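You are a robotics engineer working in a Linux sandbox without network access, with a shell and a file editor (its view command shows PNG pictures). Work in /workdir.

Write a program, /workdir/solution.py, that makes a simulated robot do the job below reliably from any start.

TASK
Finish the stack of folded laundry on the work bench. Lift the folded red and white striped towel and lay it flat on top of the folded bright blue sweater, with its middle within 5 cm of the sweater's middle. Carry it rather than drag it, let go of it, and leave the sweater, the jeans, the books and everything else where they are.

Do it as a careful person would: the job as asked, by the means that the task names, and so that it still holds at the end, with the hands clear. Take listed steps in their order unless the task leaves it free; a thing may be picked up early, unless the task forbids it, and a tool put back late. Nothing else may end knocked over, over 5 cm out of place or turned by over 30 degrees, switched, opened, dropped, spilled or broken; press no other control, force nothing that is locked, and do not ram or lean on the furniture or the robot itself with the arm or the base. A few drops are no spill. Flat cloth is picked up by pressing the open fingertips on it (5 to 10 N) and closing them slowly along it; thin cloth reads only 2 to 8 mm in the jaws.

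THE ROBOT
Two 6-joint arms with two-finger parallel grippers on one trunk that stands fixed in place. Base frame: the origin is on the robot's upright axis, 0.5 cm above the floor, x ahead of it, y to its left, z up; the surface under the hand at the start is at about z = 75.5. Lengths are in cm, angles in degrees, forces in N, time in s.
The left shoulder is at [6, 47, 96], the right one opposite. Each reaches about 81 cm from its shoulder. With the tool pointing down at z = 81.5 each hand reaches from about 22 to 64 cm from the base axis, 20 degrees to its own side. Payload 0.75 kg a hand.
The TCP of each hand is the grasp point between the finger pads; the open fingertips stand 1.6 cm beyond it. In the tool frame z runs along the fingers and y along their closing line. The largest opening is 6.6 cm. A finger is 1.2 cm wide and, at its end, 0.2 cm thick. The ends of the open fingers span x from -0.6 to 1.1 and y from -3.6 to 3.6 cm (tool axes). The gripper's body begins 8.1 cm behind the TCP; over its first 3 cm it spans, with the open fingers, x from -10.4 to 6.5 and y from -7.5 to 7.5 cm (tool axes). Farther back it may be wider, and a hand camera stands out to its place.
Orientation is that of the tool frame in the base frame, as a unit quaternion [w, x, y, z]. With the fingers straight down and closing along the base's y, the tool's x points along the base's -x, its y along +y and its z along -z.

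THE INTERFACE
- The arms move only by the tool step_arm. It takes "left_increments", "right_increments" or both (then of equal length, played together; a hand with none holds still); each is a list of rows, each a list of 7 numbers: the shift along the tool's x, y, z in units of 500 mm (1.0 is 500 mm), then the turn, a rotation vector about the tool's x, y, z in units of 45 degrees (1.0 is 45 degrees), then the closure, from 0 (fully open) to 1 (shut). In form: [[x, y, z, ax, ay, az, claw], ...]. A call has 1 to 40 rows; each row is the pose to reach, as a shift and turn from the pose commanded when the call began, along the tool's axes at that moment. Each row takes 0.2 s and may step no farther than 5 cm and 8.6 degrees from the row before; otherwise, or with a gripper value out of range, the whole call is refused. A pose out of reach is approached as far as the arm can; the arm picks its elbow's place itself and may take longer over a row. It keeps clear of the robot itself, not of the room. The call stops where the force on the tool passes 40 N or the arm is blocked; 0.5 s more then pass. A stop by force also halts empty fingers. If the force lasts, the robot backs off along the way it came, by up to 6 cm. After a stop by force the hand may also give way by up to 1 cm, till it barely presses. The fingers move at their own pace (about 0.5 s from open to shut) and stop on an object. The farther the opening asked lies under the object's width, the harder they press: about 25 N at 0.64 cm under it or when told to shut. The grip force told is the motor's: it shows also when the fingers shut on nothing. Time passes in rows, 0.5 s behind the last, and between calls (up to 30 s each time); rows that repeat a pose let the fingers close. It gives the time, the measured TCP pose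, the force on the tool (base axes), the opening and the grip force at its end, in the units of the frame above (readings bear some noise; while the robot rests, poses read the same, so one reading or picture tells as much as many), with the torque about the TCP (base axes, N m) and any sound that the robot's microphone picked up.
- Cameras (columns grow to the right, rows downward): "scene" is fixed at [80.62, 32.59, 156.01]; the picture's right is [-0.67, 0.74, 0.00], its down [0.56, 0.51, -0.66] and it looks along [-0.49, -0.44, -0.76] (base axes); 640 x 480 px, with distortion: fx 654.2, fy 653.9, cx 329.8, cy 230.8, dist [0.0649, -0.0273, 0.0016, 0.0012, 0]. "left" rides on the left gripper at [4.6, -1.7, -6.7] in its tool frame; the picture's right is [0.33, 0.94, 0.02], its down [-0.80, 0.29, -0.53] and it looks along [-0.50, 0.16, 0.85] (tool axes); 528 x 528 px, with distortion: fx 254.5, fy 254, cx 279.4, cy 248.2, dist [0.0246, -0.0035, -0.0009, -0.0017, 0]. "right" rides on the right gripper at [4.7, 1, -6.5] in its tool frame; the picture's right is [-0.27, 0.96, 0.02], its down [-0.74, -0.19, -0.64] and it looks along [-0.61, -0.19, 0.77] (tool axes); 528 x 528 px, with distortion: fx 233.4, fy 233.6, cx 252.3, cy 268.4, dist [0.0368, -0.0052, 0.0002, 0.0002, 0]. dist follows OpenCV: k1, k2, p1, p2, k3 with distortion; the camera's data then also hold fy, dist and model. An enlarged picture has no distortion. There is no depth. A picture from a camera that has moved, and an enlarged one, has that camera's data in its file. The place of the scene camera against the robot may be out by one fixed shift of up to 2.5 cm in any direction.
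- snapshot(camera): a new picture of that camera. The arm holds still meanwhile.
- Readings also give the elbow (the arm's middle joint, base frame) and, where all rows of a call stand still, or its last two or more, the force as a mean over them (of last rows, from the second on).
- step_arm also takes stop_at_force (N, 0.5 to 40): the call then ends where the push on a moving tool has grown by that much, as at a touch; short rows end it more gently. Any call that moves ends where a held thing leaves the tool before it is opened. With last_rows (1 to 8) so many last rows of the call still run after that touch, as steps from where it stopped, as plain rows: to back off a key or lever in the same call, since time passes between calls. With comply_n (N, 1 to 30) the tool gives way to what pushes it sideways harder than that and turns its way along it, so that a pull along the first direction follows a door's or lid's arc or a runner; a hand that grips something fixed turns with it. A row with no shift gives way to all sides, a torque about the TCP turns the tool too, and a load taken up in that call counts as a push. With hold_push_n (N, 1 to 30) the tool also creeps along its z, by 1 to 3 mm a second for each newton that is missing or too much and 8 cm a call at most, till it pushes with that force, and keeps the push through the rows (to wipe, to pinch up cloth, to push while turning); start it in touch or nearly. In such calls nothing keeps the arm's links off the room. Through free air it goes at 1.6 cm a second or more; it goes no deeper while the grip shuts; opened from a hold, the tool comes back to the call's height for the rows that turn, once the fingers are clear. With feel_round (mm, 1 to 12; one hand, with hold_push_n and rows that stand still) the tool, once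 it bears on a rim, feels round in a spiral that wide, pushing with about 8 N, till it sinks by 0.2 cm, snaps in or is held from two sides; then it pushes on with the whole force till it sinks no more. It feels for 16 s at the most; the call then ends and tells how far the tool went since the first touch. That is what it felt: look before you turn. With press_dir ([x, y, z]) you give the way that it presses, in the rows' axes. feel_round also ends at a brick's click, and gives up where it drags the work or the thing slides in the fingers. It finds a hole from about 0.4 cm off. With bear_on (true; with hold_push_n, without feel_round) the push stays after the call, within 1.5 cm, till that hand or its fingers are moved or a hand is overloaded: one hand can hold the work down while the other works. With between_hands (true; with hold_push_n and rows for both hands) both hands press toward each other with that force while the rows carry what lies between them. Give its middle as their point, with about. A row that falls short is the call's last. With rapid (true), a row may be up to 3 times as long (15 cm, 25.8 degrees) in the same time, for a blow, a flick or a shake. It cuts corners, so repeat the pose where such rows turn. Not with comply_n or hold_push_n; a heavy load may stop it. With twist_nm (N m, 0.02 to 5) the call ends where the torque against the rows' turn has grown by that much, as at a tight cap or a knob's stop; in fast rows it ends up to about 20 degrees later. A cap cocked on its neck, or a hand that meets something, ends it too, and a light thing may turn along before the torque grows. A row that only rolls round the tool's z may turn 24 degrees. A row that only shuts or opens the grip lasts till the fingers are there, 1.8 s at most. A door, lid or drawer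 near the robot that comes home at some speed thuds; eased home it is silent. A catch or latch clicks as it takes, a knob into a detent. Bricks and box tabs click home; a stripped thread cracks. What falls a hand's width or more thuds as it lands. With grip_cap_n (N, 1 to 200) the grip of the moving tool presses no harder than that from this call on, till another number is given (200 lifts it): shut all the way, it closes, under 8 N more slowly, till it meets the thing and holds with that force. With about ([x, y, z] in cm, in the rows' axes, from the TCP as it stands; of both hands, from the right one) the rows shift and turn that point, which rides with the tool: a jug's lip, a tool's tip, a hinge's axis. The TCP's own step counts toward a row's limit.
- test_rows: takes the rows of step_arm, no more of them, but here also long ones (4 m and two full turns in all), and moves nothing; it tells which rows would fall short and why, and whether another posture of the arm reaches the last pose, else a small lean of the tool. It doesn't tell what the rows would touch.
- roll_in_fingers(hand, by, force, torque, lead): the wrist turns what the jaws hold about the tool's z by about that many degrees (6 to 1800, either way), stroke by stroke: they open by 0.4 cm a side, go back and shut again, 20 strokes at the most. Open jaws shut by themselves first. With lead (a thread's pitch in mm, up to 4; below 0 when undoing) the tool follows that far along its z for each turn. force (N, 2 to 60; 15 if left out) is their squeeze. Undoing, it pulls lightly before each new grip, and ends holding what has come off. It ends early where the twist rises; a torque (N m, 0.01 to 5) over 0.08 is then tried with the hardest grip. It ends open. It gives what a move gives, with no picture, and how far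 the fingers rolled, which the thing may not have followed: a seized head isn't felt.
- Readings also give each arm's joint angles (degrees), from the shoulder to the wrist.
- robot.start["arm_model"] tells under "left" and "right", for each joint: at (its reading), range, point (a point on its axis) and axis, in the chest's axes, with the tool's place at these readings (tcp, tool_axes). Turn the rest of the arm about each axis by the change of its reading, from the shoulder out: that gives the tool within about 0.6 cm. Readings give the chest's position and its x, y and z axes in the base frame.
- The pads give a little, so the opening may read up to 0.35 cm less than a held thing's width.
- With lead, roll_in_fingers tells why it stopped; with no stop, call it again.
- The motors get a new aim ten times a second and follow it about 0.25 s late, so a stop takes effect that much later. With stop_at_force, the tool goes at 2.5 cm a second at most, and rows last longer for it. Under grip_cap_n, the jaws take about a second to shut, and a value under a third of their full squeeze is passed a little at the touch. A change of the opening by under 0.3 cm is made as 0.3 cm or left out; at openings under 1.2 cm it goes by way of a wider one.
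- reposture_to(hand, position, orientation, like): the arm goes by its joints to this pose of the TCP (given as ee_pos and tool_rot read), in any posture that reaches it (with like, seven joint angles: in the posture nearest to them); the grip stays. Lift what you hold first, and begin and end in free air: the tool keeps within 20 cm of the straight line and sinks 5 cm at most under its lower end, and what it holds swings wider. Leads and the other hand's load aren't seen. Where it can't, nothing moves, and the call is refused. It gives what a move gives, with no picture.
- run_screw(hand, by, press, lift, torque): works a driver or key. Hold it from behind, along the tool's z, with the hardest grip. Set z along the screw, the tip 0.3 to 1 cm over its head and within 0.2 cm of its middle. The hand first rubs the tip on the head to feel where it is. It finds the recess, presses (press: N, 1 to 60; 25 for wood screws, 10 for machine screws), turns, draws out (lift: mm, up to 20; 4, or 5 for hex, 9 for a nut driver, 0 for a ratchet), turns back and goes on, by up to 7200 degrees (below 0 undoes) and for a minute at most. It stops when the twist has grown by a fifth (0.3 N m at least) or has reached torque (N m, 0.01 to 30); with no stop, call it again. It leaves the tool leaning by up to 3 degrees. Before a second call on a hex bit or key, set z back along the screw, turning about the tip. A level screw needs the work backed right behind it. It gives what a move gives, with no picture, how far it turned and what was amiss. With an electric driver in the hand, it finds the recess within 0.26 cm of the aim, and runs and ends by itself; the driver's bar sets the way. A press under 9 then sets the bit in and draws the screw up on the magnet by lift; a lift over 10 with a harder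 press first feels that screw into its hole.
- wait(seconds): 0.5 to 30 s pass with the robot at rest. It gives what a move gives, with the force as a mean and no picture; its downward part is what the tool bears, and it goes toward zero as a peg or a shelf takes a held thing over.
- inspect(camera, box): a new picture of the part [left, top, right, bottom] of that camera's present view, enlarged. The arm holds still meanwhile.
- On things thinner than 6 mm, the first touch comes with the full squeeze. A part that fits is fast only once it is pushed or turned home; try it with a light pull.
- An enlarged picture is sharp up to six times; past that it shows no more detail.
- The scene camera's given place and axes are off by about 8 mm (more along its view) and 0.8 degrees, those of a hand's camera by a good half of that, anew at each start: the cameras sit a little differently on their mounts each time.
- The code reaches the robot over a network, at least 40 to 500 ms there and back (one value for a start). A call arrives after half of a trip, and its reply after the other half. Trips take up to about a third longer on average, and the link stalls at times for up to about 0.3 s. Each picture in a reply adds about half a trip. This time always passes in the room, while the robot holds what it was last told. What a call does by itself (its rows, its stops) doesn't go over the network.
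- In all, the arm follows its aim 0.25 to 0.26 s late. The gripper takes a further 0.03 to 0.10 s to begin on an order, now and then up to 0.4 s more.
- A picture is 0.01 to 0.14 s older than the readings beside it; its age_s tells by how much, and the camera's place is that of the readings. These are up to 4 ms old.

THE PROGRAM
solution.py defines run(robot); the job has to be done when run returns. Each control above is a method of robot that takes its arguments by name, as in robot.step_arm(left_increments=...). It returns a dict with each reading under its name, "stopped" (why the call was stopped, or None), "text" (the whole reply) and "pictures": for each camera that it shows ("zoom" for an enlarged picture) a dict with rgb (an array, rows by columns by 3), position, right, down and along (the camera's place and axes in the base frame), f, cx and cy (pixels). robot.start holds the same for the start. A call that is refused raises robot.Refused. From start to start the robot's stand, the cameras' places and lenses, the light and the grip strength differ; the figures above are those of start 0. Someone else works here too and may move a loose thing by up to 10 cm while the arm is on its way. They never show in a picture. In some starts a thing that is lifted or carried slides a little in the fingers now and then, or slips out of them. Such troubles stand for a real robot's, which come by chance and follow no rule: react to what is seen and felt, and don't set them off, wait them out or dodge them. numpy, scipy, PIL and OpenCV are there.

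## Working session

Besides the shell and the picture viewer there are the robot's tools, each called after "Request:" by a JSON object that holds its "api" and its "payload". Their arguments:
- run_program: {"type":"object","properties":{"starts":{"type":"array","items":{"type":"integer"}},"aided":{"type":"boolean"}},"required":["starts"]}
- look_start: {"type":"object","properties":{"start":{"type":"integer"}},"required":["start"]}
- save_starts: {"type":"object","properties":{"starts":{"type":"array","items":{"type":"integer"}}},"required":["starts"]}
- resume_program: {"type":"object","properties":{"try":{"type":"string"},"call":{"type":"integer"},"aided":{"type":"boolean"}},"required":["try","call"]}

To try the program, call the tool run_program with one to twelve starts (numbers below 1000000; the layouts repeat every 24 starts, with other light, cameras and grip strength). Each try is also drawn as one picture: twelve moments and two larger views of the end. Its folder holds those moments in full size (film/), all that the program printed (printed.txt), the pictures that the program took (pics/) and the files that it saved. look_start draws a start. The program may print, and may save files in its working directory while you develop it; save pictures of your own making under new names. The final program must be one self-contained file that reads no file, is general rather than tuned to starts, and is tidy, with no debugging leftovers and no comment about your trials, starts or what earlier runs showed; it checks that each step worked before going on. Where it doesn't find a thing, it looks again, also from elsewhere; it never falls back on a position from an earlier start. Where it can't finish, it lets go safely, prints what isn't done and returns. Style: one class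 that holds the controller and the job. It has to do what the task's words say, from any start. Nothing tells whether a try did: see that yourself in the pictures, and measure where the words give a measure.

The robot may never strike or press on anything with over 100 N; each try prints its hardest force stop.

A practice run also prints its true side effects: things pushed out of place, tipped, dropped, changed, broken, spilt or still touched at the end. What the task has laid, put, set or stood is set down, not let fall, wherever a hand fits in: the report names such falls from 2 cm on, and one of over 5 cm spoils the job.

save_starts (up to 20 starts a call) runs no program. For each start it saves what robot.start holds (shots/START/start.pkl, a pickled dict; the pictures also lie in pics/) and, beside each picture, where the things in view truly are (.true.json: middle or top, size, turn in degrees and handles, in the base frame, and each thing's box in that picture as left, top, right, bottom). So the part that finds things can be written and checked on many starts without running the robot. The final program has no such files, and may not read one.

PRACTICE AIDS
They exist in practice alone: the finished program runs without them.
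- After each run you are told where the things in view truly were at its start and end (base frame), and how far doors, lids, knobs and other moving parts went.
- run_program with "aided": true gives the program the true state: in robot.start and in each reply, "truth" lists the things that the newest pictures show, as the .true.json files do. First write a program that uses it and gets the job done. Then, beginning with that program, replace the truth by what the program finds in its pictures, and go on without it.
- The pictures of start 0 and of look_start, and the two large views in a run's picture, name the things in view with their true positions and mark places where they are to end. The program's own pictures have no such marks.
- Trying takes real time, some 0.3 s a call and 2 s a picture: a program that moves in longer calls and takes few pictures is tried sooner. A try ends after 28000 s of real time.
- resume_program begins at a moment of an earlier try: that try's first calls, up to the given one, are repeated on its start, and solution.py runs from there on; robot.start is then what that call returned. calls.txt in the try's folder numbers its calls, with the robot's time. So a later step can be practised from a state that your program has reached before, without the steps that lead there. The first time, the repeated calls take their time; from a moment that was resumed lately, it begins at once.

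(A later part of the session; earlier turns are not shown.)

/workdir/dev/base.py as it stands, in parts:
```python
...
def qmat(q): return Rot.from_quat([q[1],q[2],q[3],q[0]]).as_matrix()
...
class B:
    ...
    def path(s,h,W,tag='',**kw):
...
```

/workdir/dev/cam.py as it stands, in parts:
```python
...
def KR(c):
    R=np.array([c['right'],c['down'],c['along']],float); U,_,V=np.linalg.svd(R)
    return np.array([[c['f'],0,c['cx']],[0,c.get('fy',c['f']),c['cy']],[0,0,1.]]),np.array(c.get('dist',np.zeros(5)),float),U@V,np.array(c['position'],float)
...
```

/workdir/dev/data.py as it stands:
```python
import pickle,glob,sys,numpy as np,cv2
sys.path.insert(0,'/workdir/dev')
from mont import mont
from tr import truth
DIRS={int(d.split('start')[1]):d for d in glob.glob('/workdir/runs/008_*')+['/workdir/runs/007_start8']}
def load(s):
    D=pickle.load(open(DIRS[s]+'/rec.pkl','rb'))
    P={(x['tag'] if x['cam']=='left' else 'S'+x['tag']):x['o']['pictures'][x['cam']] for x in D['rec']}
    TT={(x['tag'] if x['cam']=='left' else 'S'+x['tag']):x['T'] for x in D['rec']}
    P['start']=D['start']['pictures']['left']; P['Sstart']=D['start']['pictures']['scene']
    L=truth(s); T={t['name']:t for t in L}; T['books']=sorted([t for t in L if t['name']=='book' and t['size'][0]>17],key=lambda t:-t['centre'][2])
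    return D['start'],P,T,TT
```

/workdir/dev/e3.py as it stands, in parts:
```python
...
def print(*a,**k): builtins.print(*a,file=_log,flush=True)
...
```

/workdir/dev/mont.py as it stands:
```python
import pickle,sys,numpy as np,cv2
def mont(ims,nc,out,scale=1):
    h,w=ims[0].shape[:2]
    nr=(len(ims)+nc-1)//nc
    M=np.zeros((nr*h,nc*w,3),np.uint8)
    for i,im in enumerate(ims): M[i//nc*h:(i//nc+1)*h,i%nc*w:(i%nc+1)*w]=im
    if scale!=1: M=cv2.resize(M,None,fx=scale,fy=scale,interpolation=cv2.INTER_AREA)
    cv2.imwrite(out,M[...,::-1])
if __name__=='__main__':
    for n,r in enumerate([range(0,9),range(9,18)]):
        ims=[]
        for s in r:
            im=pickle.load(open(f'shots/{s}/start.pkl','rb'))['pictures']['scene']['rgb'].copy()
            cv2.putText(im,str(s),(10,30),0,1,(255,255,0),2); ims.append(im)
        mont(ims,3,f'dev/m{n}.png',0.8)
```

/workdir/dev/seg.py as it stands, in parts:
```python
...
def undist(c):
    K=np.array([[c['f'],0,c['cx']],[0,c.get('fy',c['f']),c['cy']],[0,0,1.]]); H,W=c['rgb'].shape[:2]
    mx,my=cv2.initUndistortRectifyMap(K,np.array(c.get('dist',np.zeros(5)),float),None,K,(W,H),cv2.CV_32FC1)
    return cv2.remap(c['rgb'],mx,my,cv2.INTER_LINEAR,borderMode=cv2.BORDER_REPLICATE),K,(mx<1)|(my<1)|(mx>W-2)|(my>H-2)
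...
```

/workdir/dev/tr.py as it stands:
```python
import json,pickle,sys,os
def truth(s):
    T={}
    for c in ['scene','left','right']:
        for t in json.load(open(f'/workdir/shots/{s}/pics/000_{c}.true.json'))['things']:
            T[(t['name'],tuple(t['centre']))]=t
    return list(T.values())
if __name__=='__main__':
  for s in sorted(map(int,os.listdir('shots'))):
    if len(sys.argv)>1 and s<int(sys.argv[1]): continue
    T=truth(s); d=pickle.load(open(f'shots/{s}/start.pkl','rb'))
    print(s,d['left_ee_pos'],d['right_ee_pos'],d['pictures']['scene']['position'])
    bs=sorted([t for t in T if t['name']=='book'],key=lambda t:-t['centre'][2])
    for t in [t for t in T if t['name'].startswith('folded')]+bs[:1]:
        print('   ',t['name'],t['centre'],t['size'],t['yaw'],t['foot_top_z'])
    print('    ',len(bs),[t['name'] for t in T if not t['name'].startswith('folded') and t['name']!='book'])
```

View /workdir/dev/v.png

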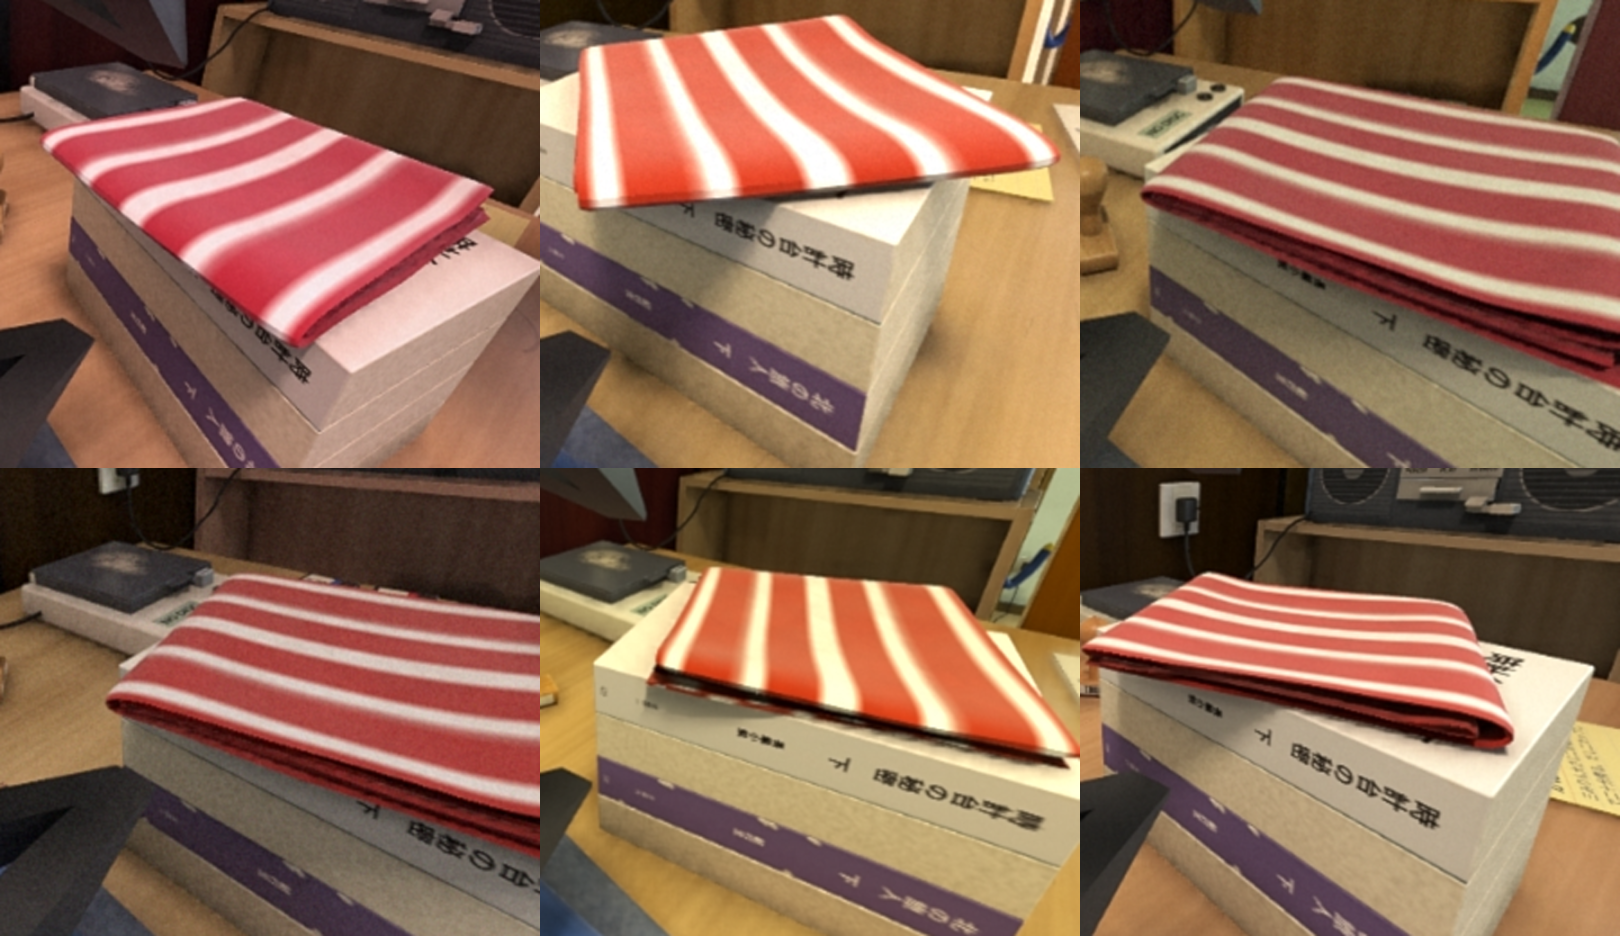

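```bash
cd /workdir; cat > dev/fing.py <<'E'
import sys; sys.path.insert(0,'/workdir/dev')
from data import *
from base import qmat
from seg import undist
from cam import KR
ims=[]
for s in (0,1,2,3,4,5):
    st,P,T,TT=load(s)
    c=P['start']; K,D,Rc,p=KR(c); R=qmat(st['left_tool_rot']); t=np.array(st['left_ee_pos'])
    print(s,R.T@(p-t),(Rc@R).round(2).tolist())
    im=np.mean([undist(P[k])[0] for k in ('start','over','A','B','pre1')],0)
    im=(255*(im/255)**.6).astype(np.uint8)
    im=cv2.resize(im,None,fx=2,fy=2,interpolation=cv2.INTER_CUBIC)
    for y in (-3.3,3.3):
        for x,z in ((-.3,1.6),(.3,1.6),(-.6,0),(.6,0),(-1,-2),(1,-2)):
            X=K@Rc@(t+R@[x,y,z]-p); cv2.circle(im,tuple(np.round(X[:2]/X[2]*2+.5).astype(int)),3,(0,255,0),-1)
    ims.append(im[260:900])
mont(ims,2,'dev/v.png',.7)
E
python dev/fing.py
```

```text
0 [ 4.56 -1.65 -6.77] [[0.33, 0.94, 0.02], [-0.8, 0.29, -0.53], [-0.5, 0.16, 0.85]]
1 [ 5.41 -1.85 -6.92] [[0.19, 0.98, 0.02], [-0.83, 0.17, -0.54], [-0.53, 0.09, 0.84]]
2 [ 5.02 -1.77 -6.5 ] [[0.28, 0.96, 0.03], [-0.75, 0.24, -0.61], [-0.59, 0.15, 0.79]]
3 [ 5.09 -1.15 -6.68] [[0.25, 0.97, -0.0], [-0.76, 0.2, -0.62], [-0.6, 0.16, 0.79]]
4 [ 4.83 -1.5  -6.51] [[0.29, 0.95, 0.08], [-0.78, 0.29, -0.56], [-0.56, 0.1, 0.82]]
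5 [ 5.46 -1.31 -7.08] [[0.24, 0.97, 0.07], [-0.72, 0.23, -0.66], [-0.66, 0.11, 0.75]]
```

View /workdir/dev/v.png

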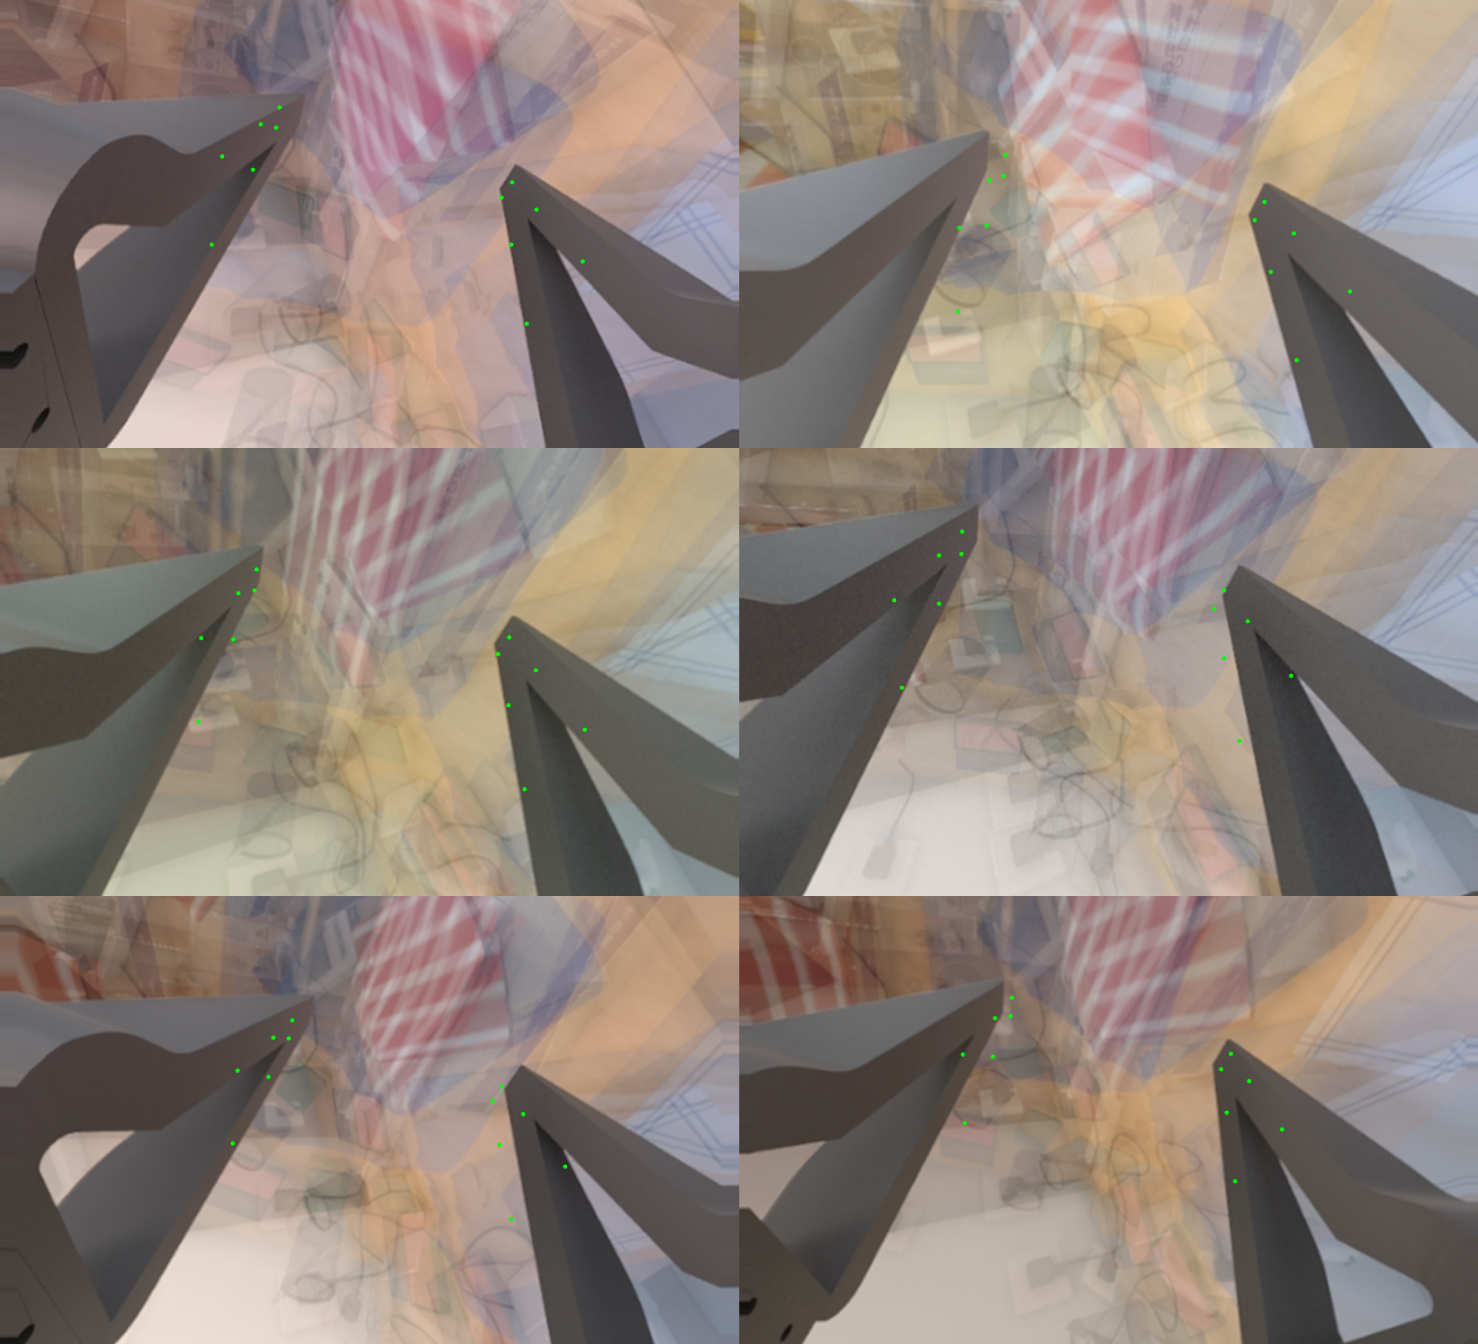

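```bash
cd /workdir; cat > dev/fing2.py <<'E'
import sys; sys.path.insert(0,'/workdir/dev')
from data import *
from base import qmat
from seg import undist
from cam import KR
from scipy.ndimage import map_coordinates as mc
from scipy.optimize import minimize
out=[]
for s in sorted(DIRS):
    st,P,T,TT=load(s)
    c=P['start']; K,D,Rc,p=KR(c); R=qmat(st['left_tool_rot']); t=np.array(st['left_ee_pos'])
    eye=R.T@(p-t); A=Rc@R
    im=cv2.GaussianBlur(np.mean([undist(P[k])[0] for k in ('start','over','A','B','pre1')],(0,3)),(0,0),1); im=np.log(im+10)
    pr=lambda X:(lambda x:x[:2]/x[2])(K@A@(np.array(X)-eye))
    row=[]
    for y,angs in ((-3.3,((172,1),(120,-1))),(3.3,((80,1),(32,-1)))):
        u=pr([-.5,y,1.6]); L=[]
        for a0,sg in angs:
            def sc(x):
                a=np.radians(x[0]); d=np.array([np.cos(a),np.sin(a)]); n=sg*np.array([-d[1],d[0]])
                Q=u+x[1]*n+np.arange(25,80,2.)[:,None]*d
                return -np.tanh(4*(mc(im,(Q+1.5*n).T[::-1],order=1)-mc(im,(Q-1.5*n).T[::-1],order=1))).mean()
            x=min(((a,o) for a in range(a0-16,a0+17,2) for o in range(-25,30)),key=sc); x=minimize(sc,x,method='Nelder-Mead').x
            a=np.radians(x[0]); d=np.array([np.cos(a),np.sin(a)]); n=sg*np.array([-d[1],d[0]]); L.append((n,n@u+x[1],d))
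        v=np.linalg.solve([L[0][0],L[1][0]],[L[0][1],L[1][1]])
        def back(q,ax,val):
            r=A.T@np.linalg.solve(K,[*q,1]); return eye+r*(val-eye[ax])/r[ax]
        row+=[back(v,2,1.6),back(v+70*L[0][2],2,-1.),back(v+70*L[1][2],2,-1.)]
    out.append(row); print(s,*[x[:2].round(2) for x in row])
print(np.mean(out,0).round(2),np.std(out,0).round(2))
E
python dev/fing2.py
```

```text
0 [ 0.75 -2.56] [ 0.64 -3.68] [-0.15 -2.8 ] [1.04 2.31] [0.1  2.58] [1.64 3.2 ]
1 [ 1.37 -3.24] [ 1.24 -4.07] [ 0.7 -3.4] [1.17 2.17] [0.55 2.23] [1.87 2.8 ]
2 [ 1.44 -2.78] [ 1.26 -3.6 ] [ 0.79 -2.96] [1.19 2.21] [0.5  2.28] [1.86 2.86]
3 [ 1.51 -2.48] [ 1.5  -3.31] [ 0.89 -2.64] [0.36 3.2 ] [-0.38  3.32] [0.45 3.9 ]
4 [ 1.19 -2.57] [ 1.   -3.87] [ 0.05 -2.89] [1.38 2.56] [0.3  2.94] [1.99 3.47]
5 [ 1.23 -3.03] [ 0.92 -4.14] [ 0.18 -3.32] [1.05 2.27] [-0.13  2.64] [1.55 3.48]
6 [ 1.34 -2.91] [ 1.14 -4.15] [ 0.26 -3.19] [1.35 2.14] [0.36 2.47] [1.02 2.94]
7 [ 1.44 -2.76] [ 1.44 -3.68] [ 0.62 -2.96] [0.28 3.  ] [-0.64  3.28] [0.23 3.91]
8 [ 1.57 -2.86] [ 1.26 -3.87] [ 0.62 -3.12] [1.33 3.14] [0.28 3.5 ] [1.94 4.11]
9 [ 0.27 -2.58] [ 0.62 -3.91] [-0.62 -2.83] [0.34 3.07] [-0.7   3.39] [0.92 4.02]
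11 [ 0.59 -2.62] [ 1.03 -3.81] [-0.16 -2.85] [0.54 2.65] [-0.36  2.85] [1.09 3.61]
12 [ 0.94 -3.25] [ 0.77 -4.21] [ 0.09 -3.47] [0.79 2.02] [-0.05  2.2 ] [1.4  2.84]
23 [ 1.01 -2.6 ] [ 1.9  -4.06] [-0.04 -2.9 ] [0.6  2.29] [-0.46  2.64] [1.16 3.38]
[[ 1.13 -2.79  1.6 ]
 [ 1.13 -3.87 -1.  ]
 [ 0.25 -3.03 -1.  ]
 [ 0.88  2.54  1.6 ]
 [-0.05  2.79 -1.  ]
 [ 1.32  3.43 -1.  ]] [[0.38 0.25 0.  ]
 [0.35 0.25 0.  ]
 [0.43 0.24 0.  ]
 [0.4  0.41 0.  ]
 [0.41 0.44 0.  ]
 [0.54 0.45 0.  ]]
```

```bash
cd /workdir; sed -i 's/u=pr(\[-.5,y,1.6\])/u=pr([.65,y,1.6])/' dev/fing2.py
python - <<'E'
s=open('dev/fing2.py').read()
s=s.replace("out=[]","out=[];ims=[]").replace("    row=[]","    row=[]; v_=np.dstack([np.clip((im-2.3)*80,0,255).astype(np.uint8)]*3).copy(); ims.append(v_)").replace("        def back","        for l in L: cv2.line(v_,tuple(v.round().astype(int)),tuple((v+80*l[2]).round().astype(int)),(0,255,0))\n        cv2.circle(v_,tuple(u.round().astype(int)),2,(255,0,0),-1)\n        def back")
s+="mont([i[130:400,60:480] for i in ims],4,'dev/v.png',.9)\n"
open('dev/fing2.py','w').write(s)
E
python dev/fing2.py
```

```text
0 [ 1.14 -2.47] [ 0.83 -3.51] [ 0.2  -2.71] [1.05 2.3 ] [0.11 2.57] [1.64 3.2 ]
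1 [ 1.37 -3.23] [ 1.24 -4.06] [ 0.7 -3.4] [1.17 2.17] [0.55 2.23] [1.87 2.8 ]
2 [ 1.33 -2.86] [ 1.17 -3.67] [ 0.68 -3.  ] [1.21 2.18] [0.52 2.26] [1.87 2.84]
3 [ 1.45 -2.53] [ 1.45 -3.36] [ 0.82 -2.67] [1.36 2.51] [0.65 2.63] [1.99 3.26]
4 [ 1.51 -2.49] [ 1.16 -3.72] [ 0.37 -2.79] [1.37 2.55] [0.3  2.94] [1.99 3.46]
5 [ 1.22 -3.04] [ 0.91 -4.15] [ 0.17 -3.33] [1.06 2.24] [-0.1   2.63] [1.56 3.46]
6 [ 1.43 -2.88] [ 1.85 -4.28] [ 0.36 -3.17] [1.47 2.03] [0.49 2.37] [2.09 2.89]
7 [ 1.43 -2.76] [ 1.43 -3.69] [ 0.61 -2.97] [1.29 2.35] [0.39 2.63] [1.88 3.33]
8 [ 2.15 -2.7 ] [ 2.89 -3.94] [ 1.18 -2.95] [1.34 3.15] [0.29 3.49] [1.93 4.12]
9 [ 0.29 -2.53] [ 0.64 -3.88] [-0.58 -2.84] [0.28 3.27] [-0.85  3.46] [0.86 4.2 ]
11 [ 0.57 -2.65] [ 1.01 -3.84] [-0.19 -2.86] [0.49 2.75] [-0.44  2.9 ] [1.06 3.71]
12 [ 0.92 -3.27] [ 0.76 -4.23] [ 0.07 -3.47] [0.79 2.03] [-0.05  2.2 ] [1.4  2.84]
23 [ 1.01 -2.6 ] [ 1.9  -4.06] [-0.04 -2.9 ] [0.59 2.29] [-0.47  2.64] [1.16 3.39]
[[ 1.22 -2.77  1.6 ]
 [ 1.33 -3.88 -1.  ]
 [ 0.33 -3.01 -1.  ]
 [ 1.04  2.45  1.6 ]
 [ 0.11  2.69 -1.  ]
 [ 1.64  3.34 -1.  ]] [[0.44 0.26 0.  ]
 [0.58 0.27 0.  ]
 [0.45 0.25 0.  ]
 [0.37 0.38 0.  ]
 [0.44 0.4  0.  ]
 [0.39 0.44 0.  ]]
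```

View /workdir/dev/v.png

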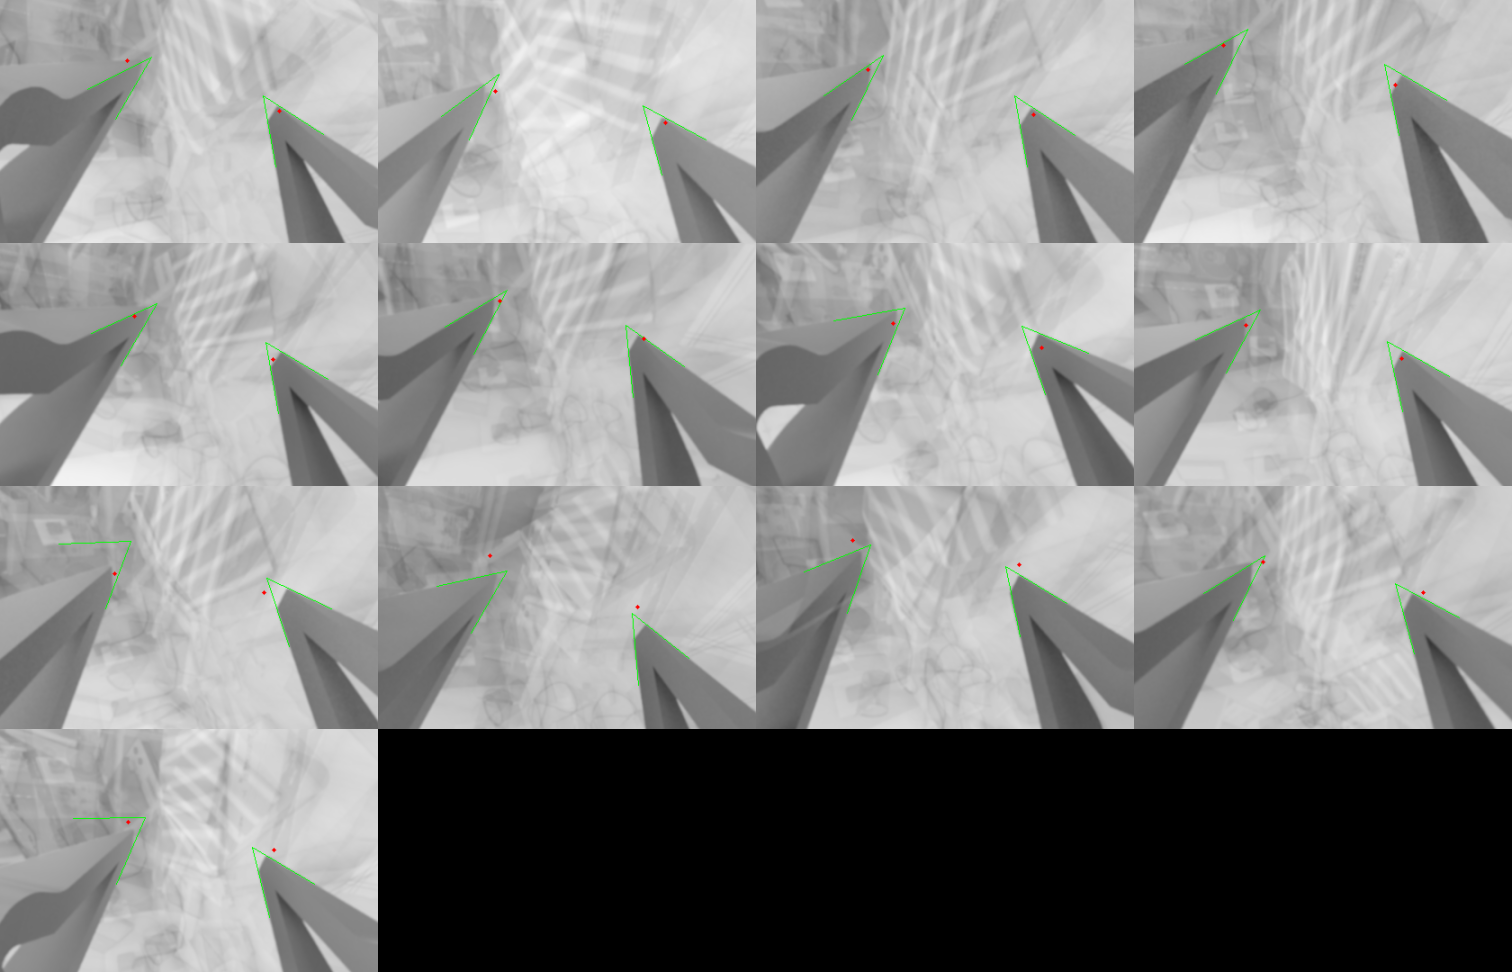

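```bash
cd /workdir; cat > dev/fing3.py <<'E'
import sys; sys.path.insert(0,'/workdir/dev')
from data import *
from base import qmat
from seg import undist
from cam import KR
from scipy.ndimage import map_coordinates as mc
from scipy.optimize import minimize
S=[]
for s in range(40):
    st=pickle.load(open(f'shots/{s}/start.pkl','rb')); c=st['pictures']['left']; L=[c]
    if s in DIRS: P=load(s)[1]; L=[P[k] for k in ('over','A','B')]
    K,D,Rc,p=KR(c); R=qmat(st['left_tool_rot']); t=np.array(st['left_ee_pos'])
    im=cv2.GaussianBlur(np.mean([undist(k)[0].max(2) for k in L],0),(0,0),1.2); im=np.log(im+10)
    S.append((K@Rc@R,R.T@(p-t),im,st['left_width']))
def segs(m):
    return np.array([[[m[2],3.3,-2],[m[0],3.3,1.6]],[[m[0],3.3,1.6],[m[1],3.3,1.6]],[[m[1],3.3,1.6],[m[3],3.7,-1]],[[m[1],-3.3,1.6],[m[0],-3.3,1.6]],[[m[0],-3.3,1.6],[m[2],-3.3,-2]]])
def score(m,d,S):
    M,eye,im,_=S
    X=(segs(m)[None]-(eye+d.reshape(-1,3))[:,None,None])@M.T; u=X[...,:2]/X[...,2:]
    t=u[:,:,1]-u[:,:,0]; n=np.stack([t[...,1],-t[...,0]],-1); n/=np.linalg.norm(n,axis=-1,keepdims=True)
    Q=u[:,:,:1]+np.linspace(.15,.85,6)[:,None]*t[:,:,None]; n=n[:,:,None]
    f=lambda Q:mc(im,[Q[...,1],Q[...,0]],order=1,mode='nearest')
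    return np.tanh(3*(f(Q+1.5*n)-f(Q-1.5*n))).mean((1,2)),u
m=np.array([-.25,.7,-1.,1.3])
g=np.arange(-1.2,1.21,.1); G=np.stack(np.meshgrid(g,g,g),-1).reshape(-1,3)
for it in range(3):
    D=[]
    for x in S:
        d=G[np.argmax(score(m,G,x)[0]-.05*(G**2).sum(1))]; d=minimize(lambda d:-score(m,d,x)[0][0]+.05*d@d,d,method='Nelder-Mead',options=dict(initial_simplex=d+np.r_[np.eye(3),np.zeros((1,3))]*.05)).x; D.append(d)
    D=np.array(D); print(m.round(2),D.mean(0),D.std(0),np.mean([score(m,d,x)[0][0] for d,x in zip(D,S)]))
    m=minimize(lambda m:-sum(score(m,d,x)[0][0] for d,x in zip(D,S)),m,method='Nelder-Mead').x
print([x[3] for x in S]); print(np.array([score(m,d,x)[0][0] for d,x in zip(D,S)]))
ims=[]
for d,x in zip(D,S):
    v=np.dstack([np.clip((x[2]-2.3)*80,0,255).astype(np.uint8)]*3).copy()
    for a in score(m,d,x)[1][0]: cv2.polylines(v,[a.round().astype(np.int32)],0,(0,255,0))
    ims.append(v[150:350,130:430])
mont(ims[:20],5,'dev/v.png',.9)
E
time python dev/fing3.py
```

```text
[-0.25  0.7  -1.    1.3 ] [-0.16 -0.05 -0.07] [0.42 0.28 0.46] 0.8687573051226929
[-0.33  0.61 -0.97  1.38] [-0.17 -0.04 -0.07] [0.41 0.28 0.47] 0.8867415451210722
[-0.35  0.61 -0.97  1.39] [-0.17 -0.04 -0.07] [0.41 0.28 0.47] 0.8869939576584496
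[6.6, 6.59, 6.6, 6.59, 6.6, 6.6, 6.59, 6.6, 6.6, 6.6, 6.59, 6.6, 6.59, 6.59, 6.6, 6.61, 6.59, 6.6, 6.6, 6.6, 6.59, 6.6, 6.59, 6.59, 6.59, 6.59, 6.59, 6.6, 6.59, 6.59, 6.6, 6.6, 6.61, 6.61, 6.59, 6.61, 6.59, 6.59, 6.59, 6.6]
[0.85 0.84 0.88 0.91 0.84 0.93 0.9  0.92 0.88 0.75 0.98 0.82 0.9  0.69 0.99 0.97 0.98 0.94 0.91 0.92 0.93 0.8  0.84 0.85 0.89 0.89 0.96 0.83 0.87 0.94 0.9  0.9  0.89 0.77 0.97 0.86 0.9  0.88 0.91
 0.92]
real	0m11.178s
user	0m10.133s
sys	0m0.921s
```

View /workdir/dev/v.png

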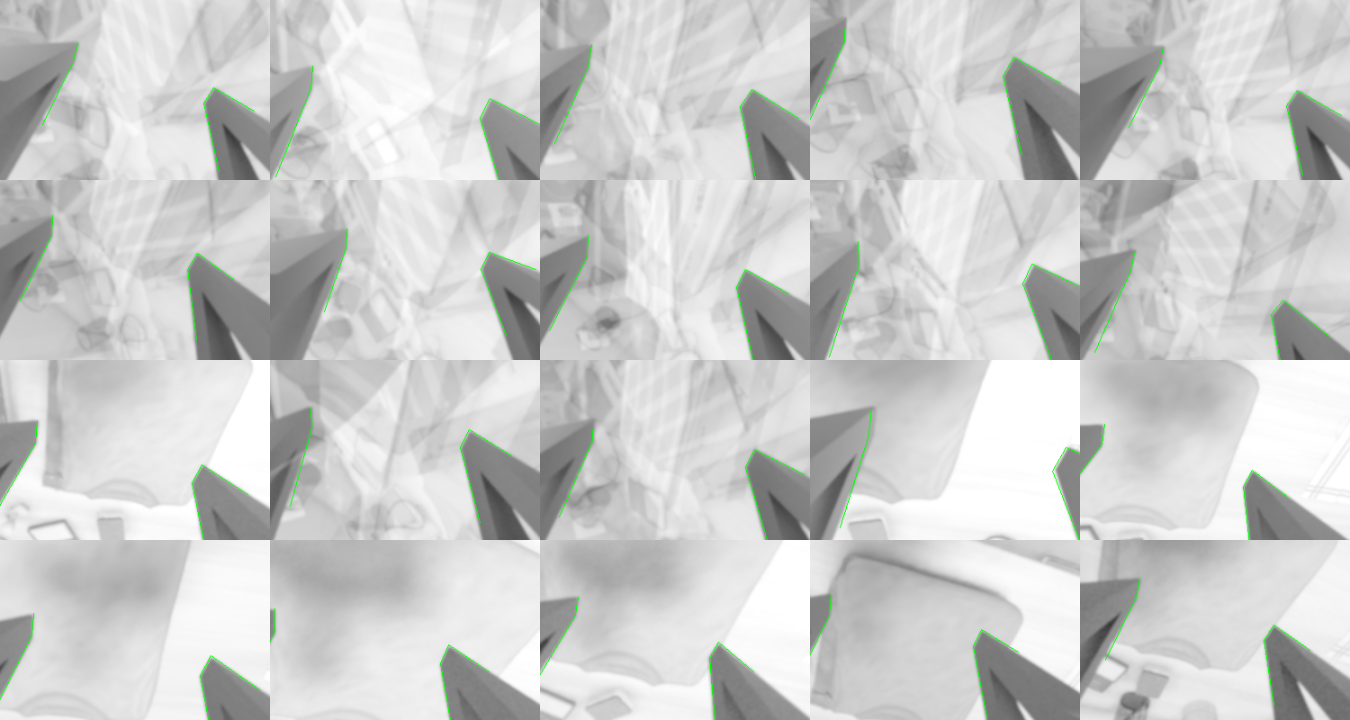

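```bash
cd /workdir; python - <<'E'
s=open('dev/fing3.py').read()
s=s.replace("[[m[1],-3.3,1.6],[m[0],-3.3,1.6]],[[m[0],-3.3,1.6],[m[2],-3.3,-2]]","[[m[4],-3.3,1.6],[m[5],-3.3,1.6]],[[m[5],-3.3,1.6],[m[6],-3.3,-2]]")
s=s.replace("m=np.array([-.25,.7,-1.,1.3])","m=np.array([-.2,.8,-.8,1.5,.8,-.1,-.5])").replace("g=np.arange(-1.2,1.21,.1)","g=np.arange(-1.8,1.81,.1)").replace("G=np.stack(np.meshgrid(g,g,g),-1).reshape(-1,3)","G=np.stack(np.meshgrid(g[7:-7],g[7:-7],g[::2]*1.3),-1).reshape(-1,3)@np.array([[.25,.97,.03],[-.77,.22,-.6],[-.59,.13,.8]])").replace(".05*(G",".03*(G").replace(".05*d@d",".03*d@d")
s+="\nprint((D@np.array([[.25,.97,.03],[-.77,.22,-.6],[-.59,.13,.8]]).T).T)"
open('dev/fing3.py','w').write(s)
E
python dev/fing3.py | grep -v '^\[6.6'
```

```text
[-0.2  0.8 -0.8  1.5  0.8 -0.1 -0.5] [ 0.02 -0.07 -0.09] [0.41 0.28 0.47] 0.9120950315502494
[-0.17  0.79 -0.92  1.55 -0.05 -0.18 -0.47] [ 0.01 -0.08 -0.05] [0.41 0.28 0.46] 0.9339003222212405
[-0.19  0.79 -0.95  1.55 -0.08 -0.18 -0.47] [ 0.01 -0.08 -0.04] [0.41 0.28 0.46] 0.9345930007428604
[0.91 0.92 0.92 0.94 0.93 0.95 0.93 0.9  0.93 0.83 0.99 0.86 0.94 0.79 0.96 0.98 0.97 0.95 0.96 0.94 0.9  0.93 0.95 0.9  0.94 0.95 0.92 0.96 0.96 0.93 0.96 0.97 0.98 0.9  0.99 0.93 0.97 0.94 0.95
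 0.96]
[[-0.29  0.31  0.01 -0.28 -0.42  0.26 -0.05  0.01 -0.32 -0.31  0.15 -0.07  0.49 -0.73  0.12  0.05  0.32  0.16 -0.3  -0.11 -0.1  -0.31  0.05  0.07 -0.17 -0.12 -0.07 -0.08  0.37  0.32 -0.46  0.19
  -0.67  0.13  0.22 -0.21 -0.36 -0.24 -0.27 -0.28]
 [ 0.19  0.1   0.22  0.28  0.29  0.06  0.55  0.21 -0.08 -0.8   0.1  -0.46 -0.11  0.05 -0.31 -0.15  0.07 -0.1   0.01  0.59  0.64  0.42 -0.22 -0.26 -0.13 -0.15 -0.13  0.01 -0.04  0.23 -0.06 -0.52
  -0.13  0.01 -0.23  0.23  0.04 -0.28 -0.   -0.09]
 [-1.05  0.37 -0.4  -0.3  -0.25 -0.07 -0.45 -0.03  1.43  0.05  0.29 -0.52 -0.14  0.21  0.15  0.04 -0.02 -0.71 -1.11 -0.14  0.71 -0.27  0.45 -0.99 -0.16 -0.03  0.28  0.77  0.88  0.11 -0.03 -0.9
   0.9  -0.24  0.39  0.28  0.07 -0.7  -0.14 -0.6 ]]
```

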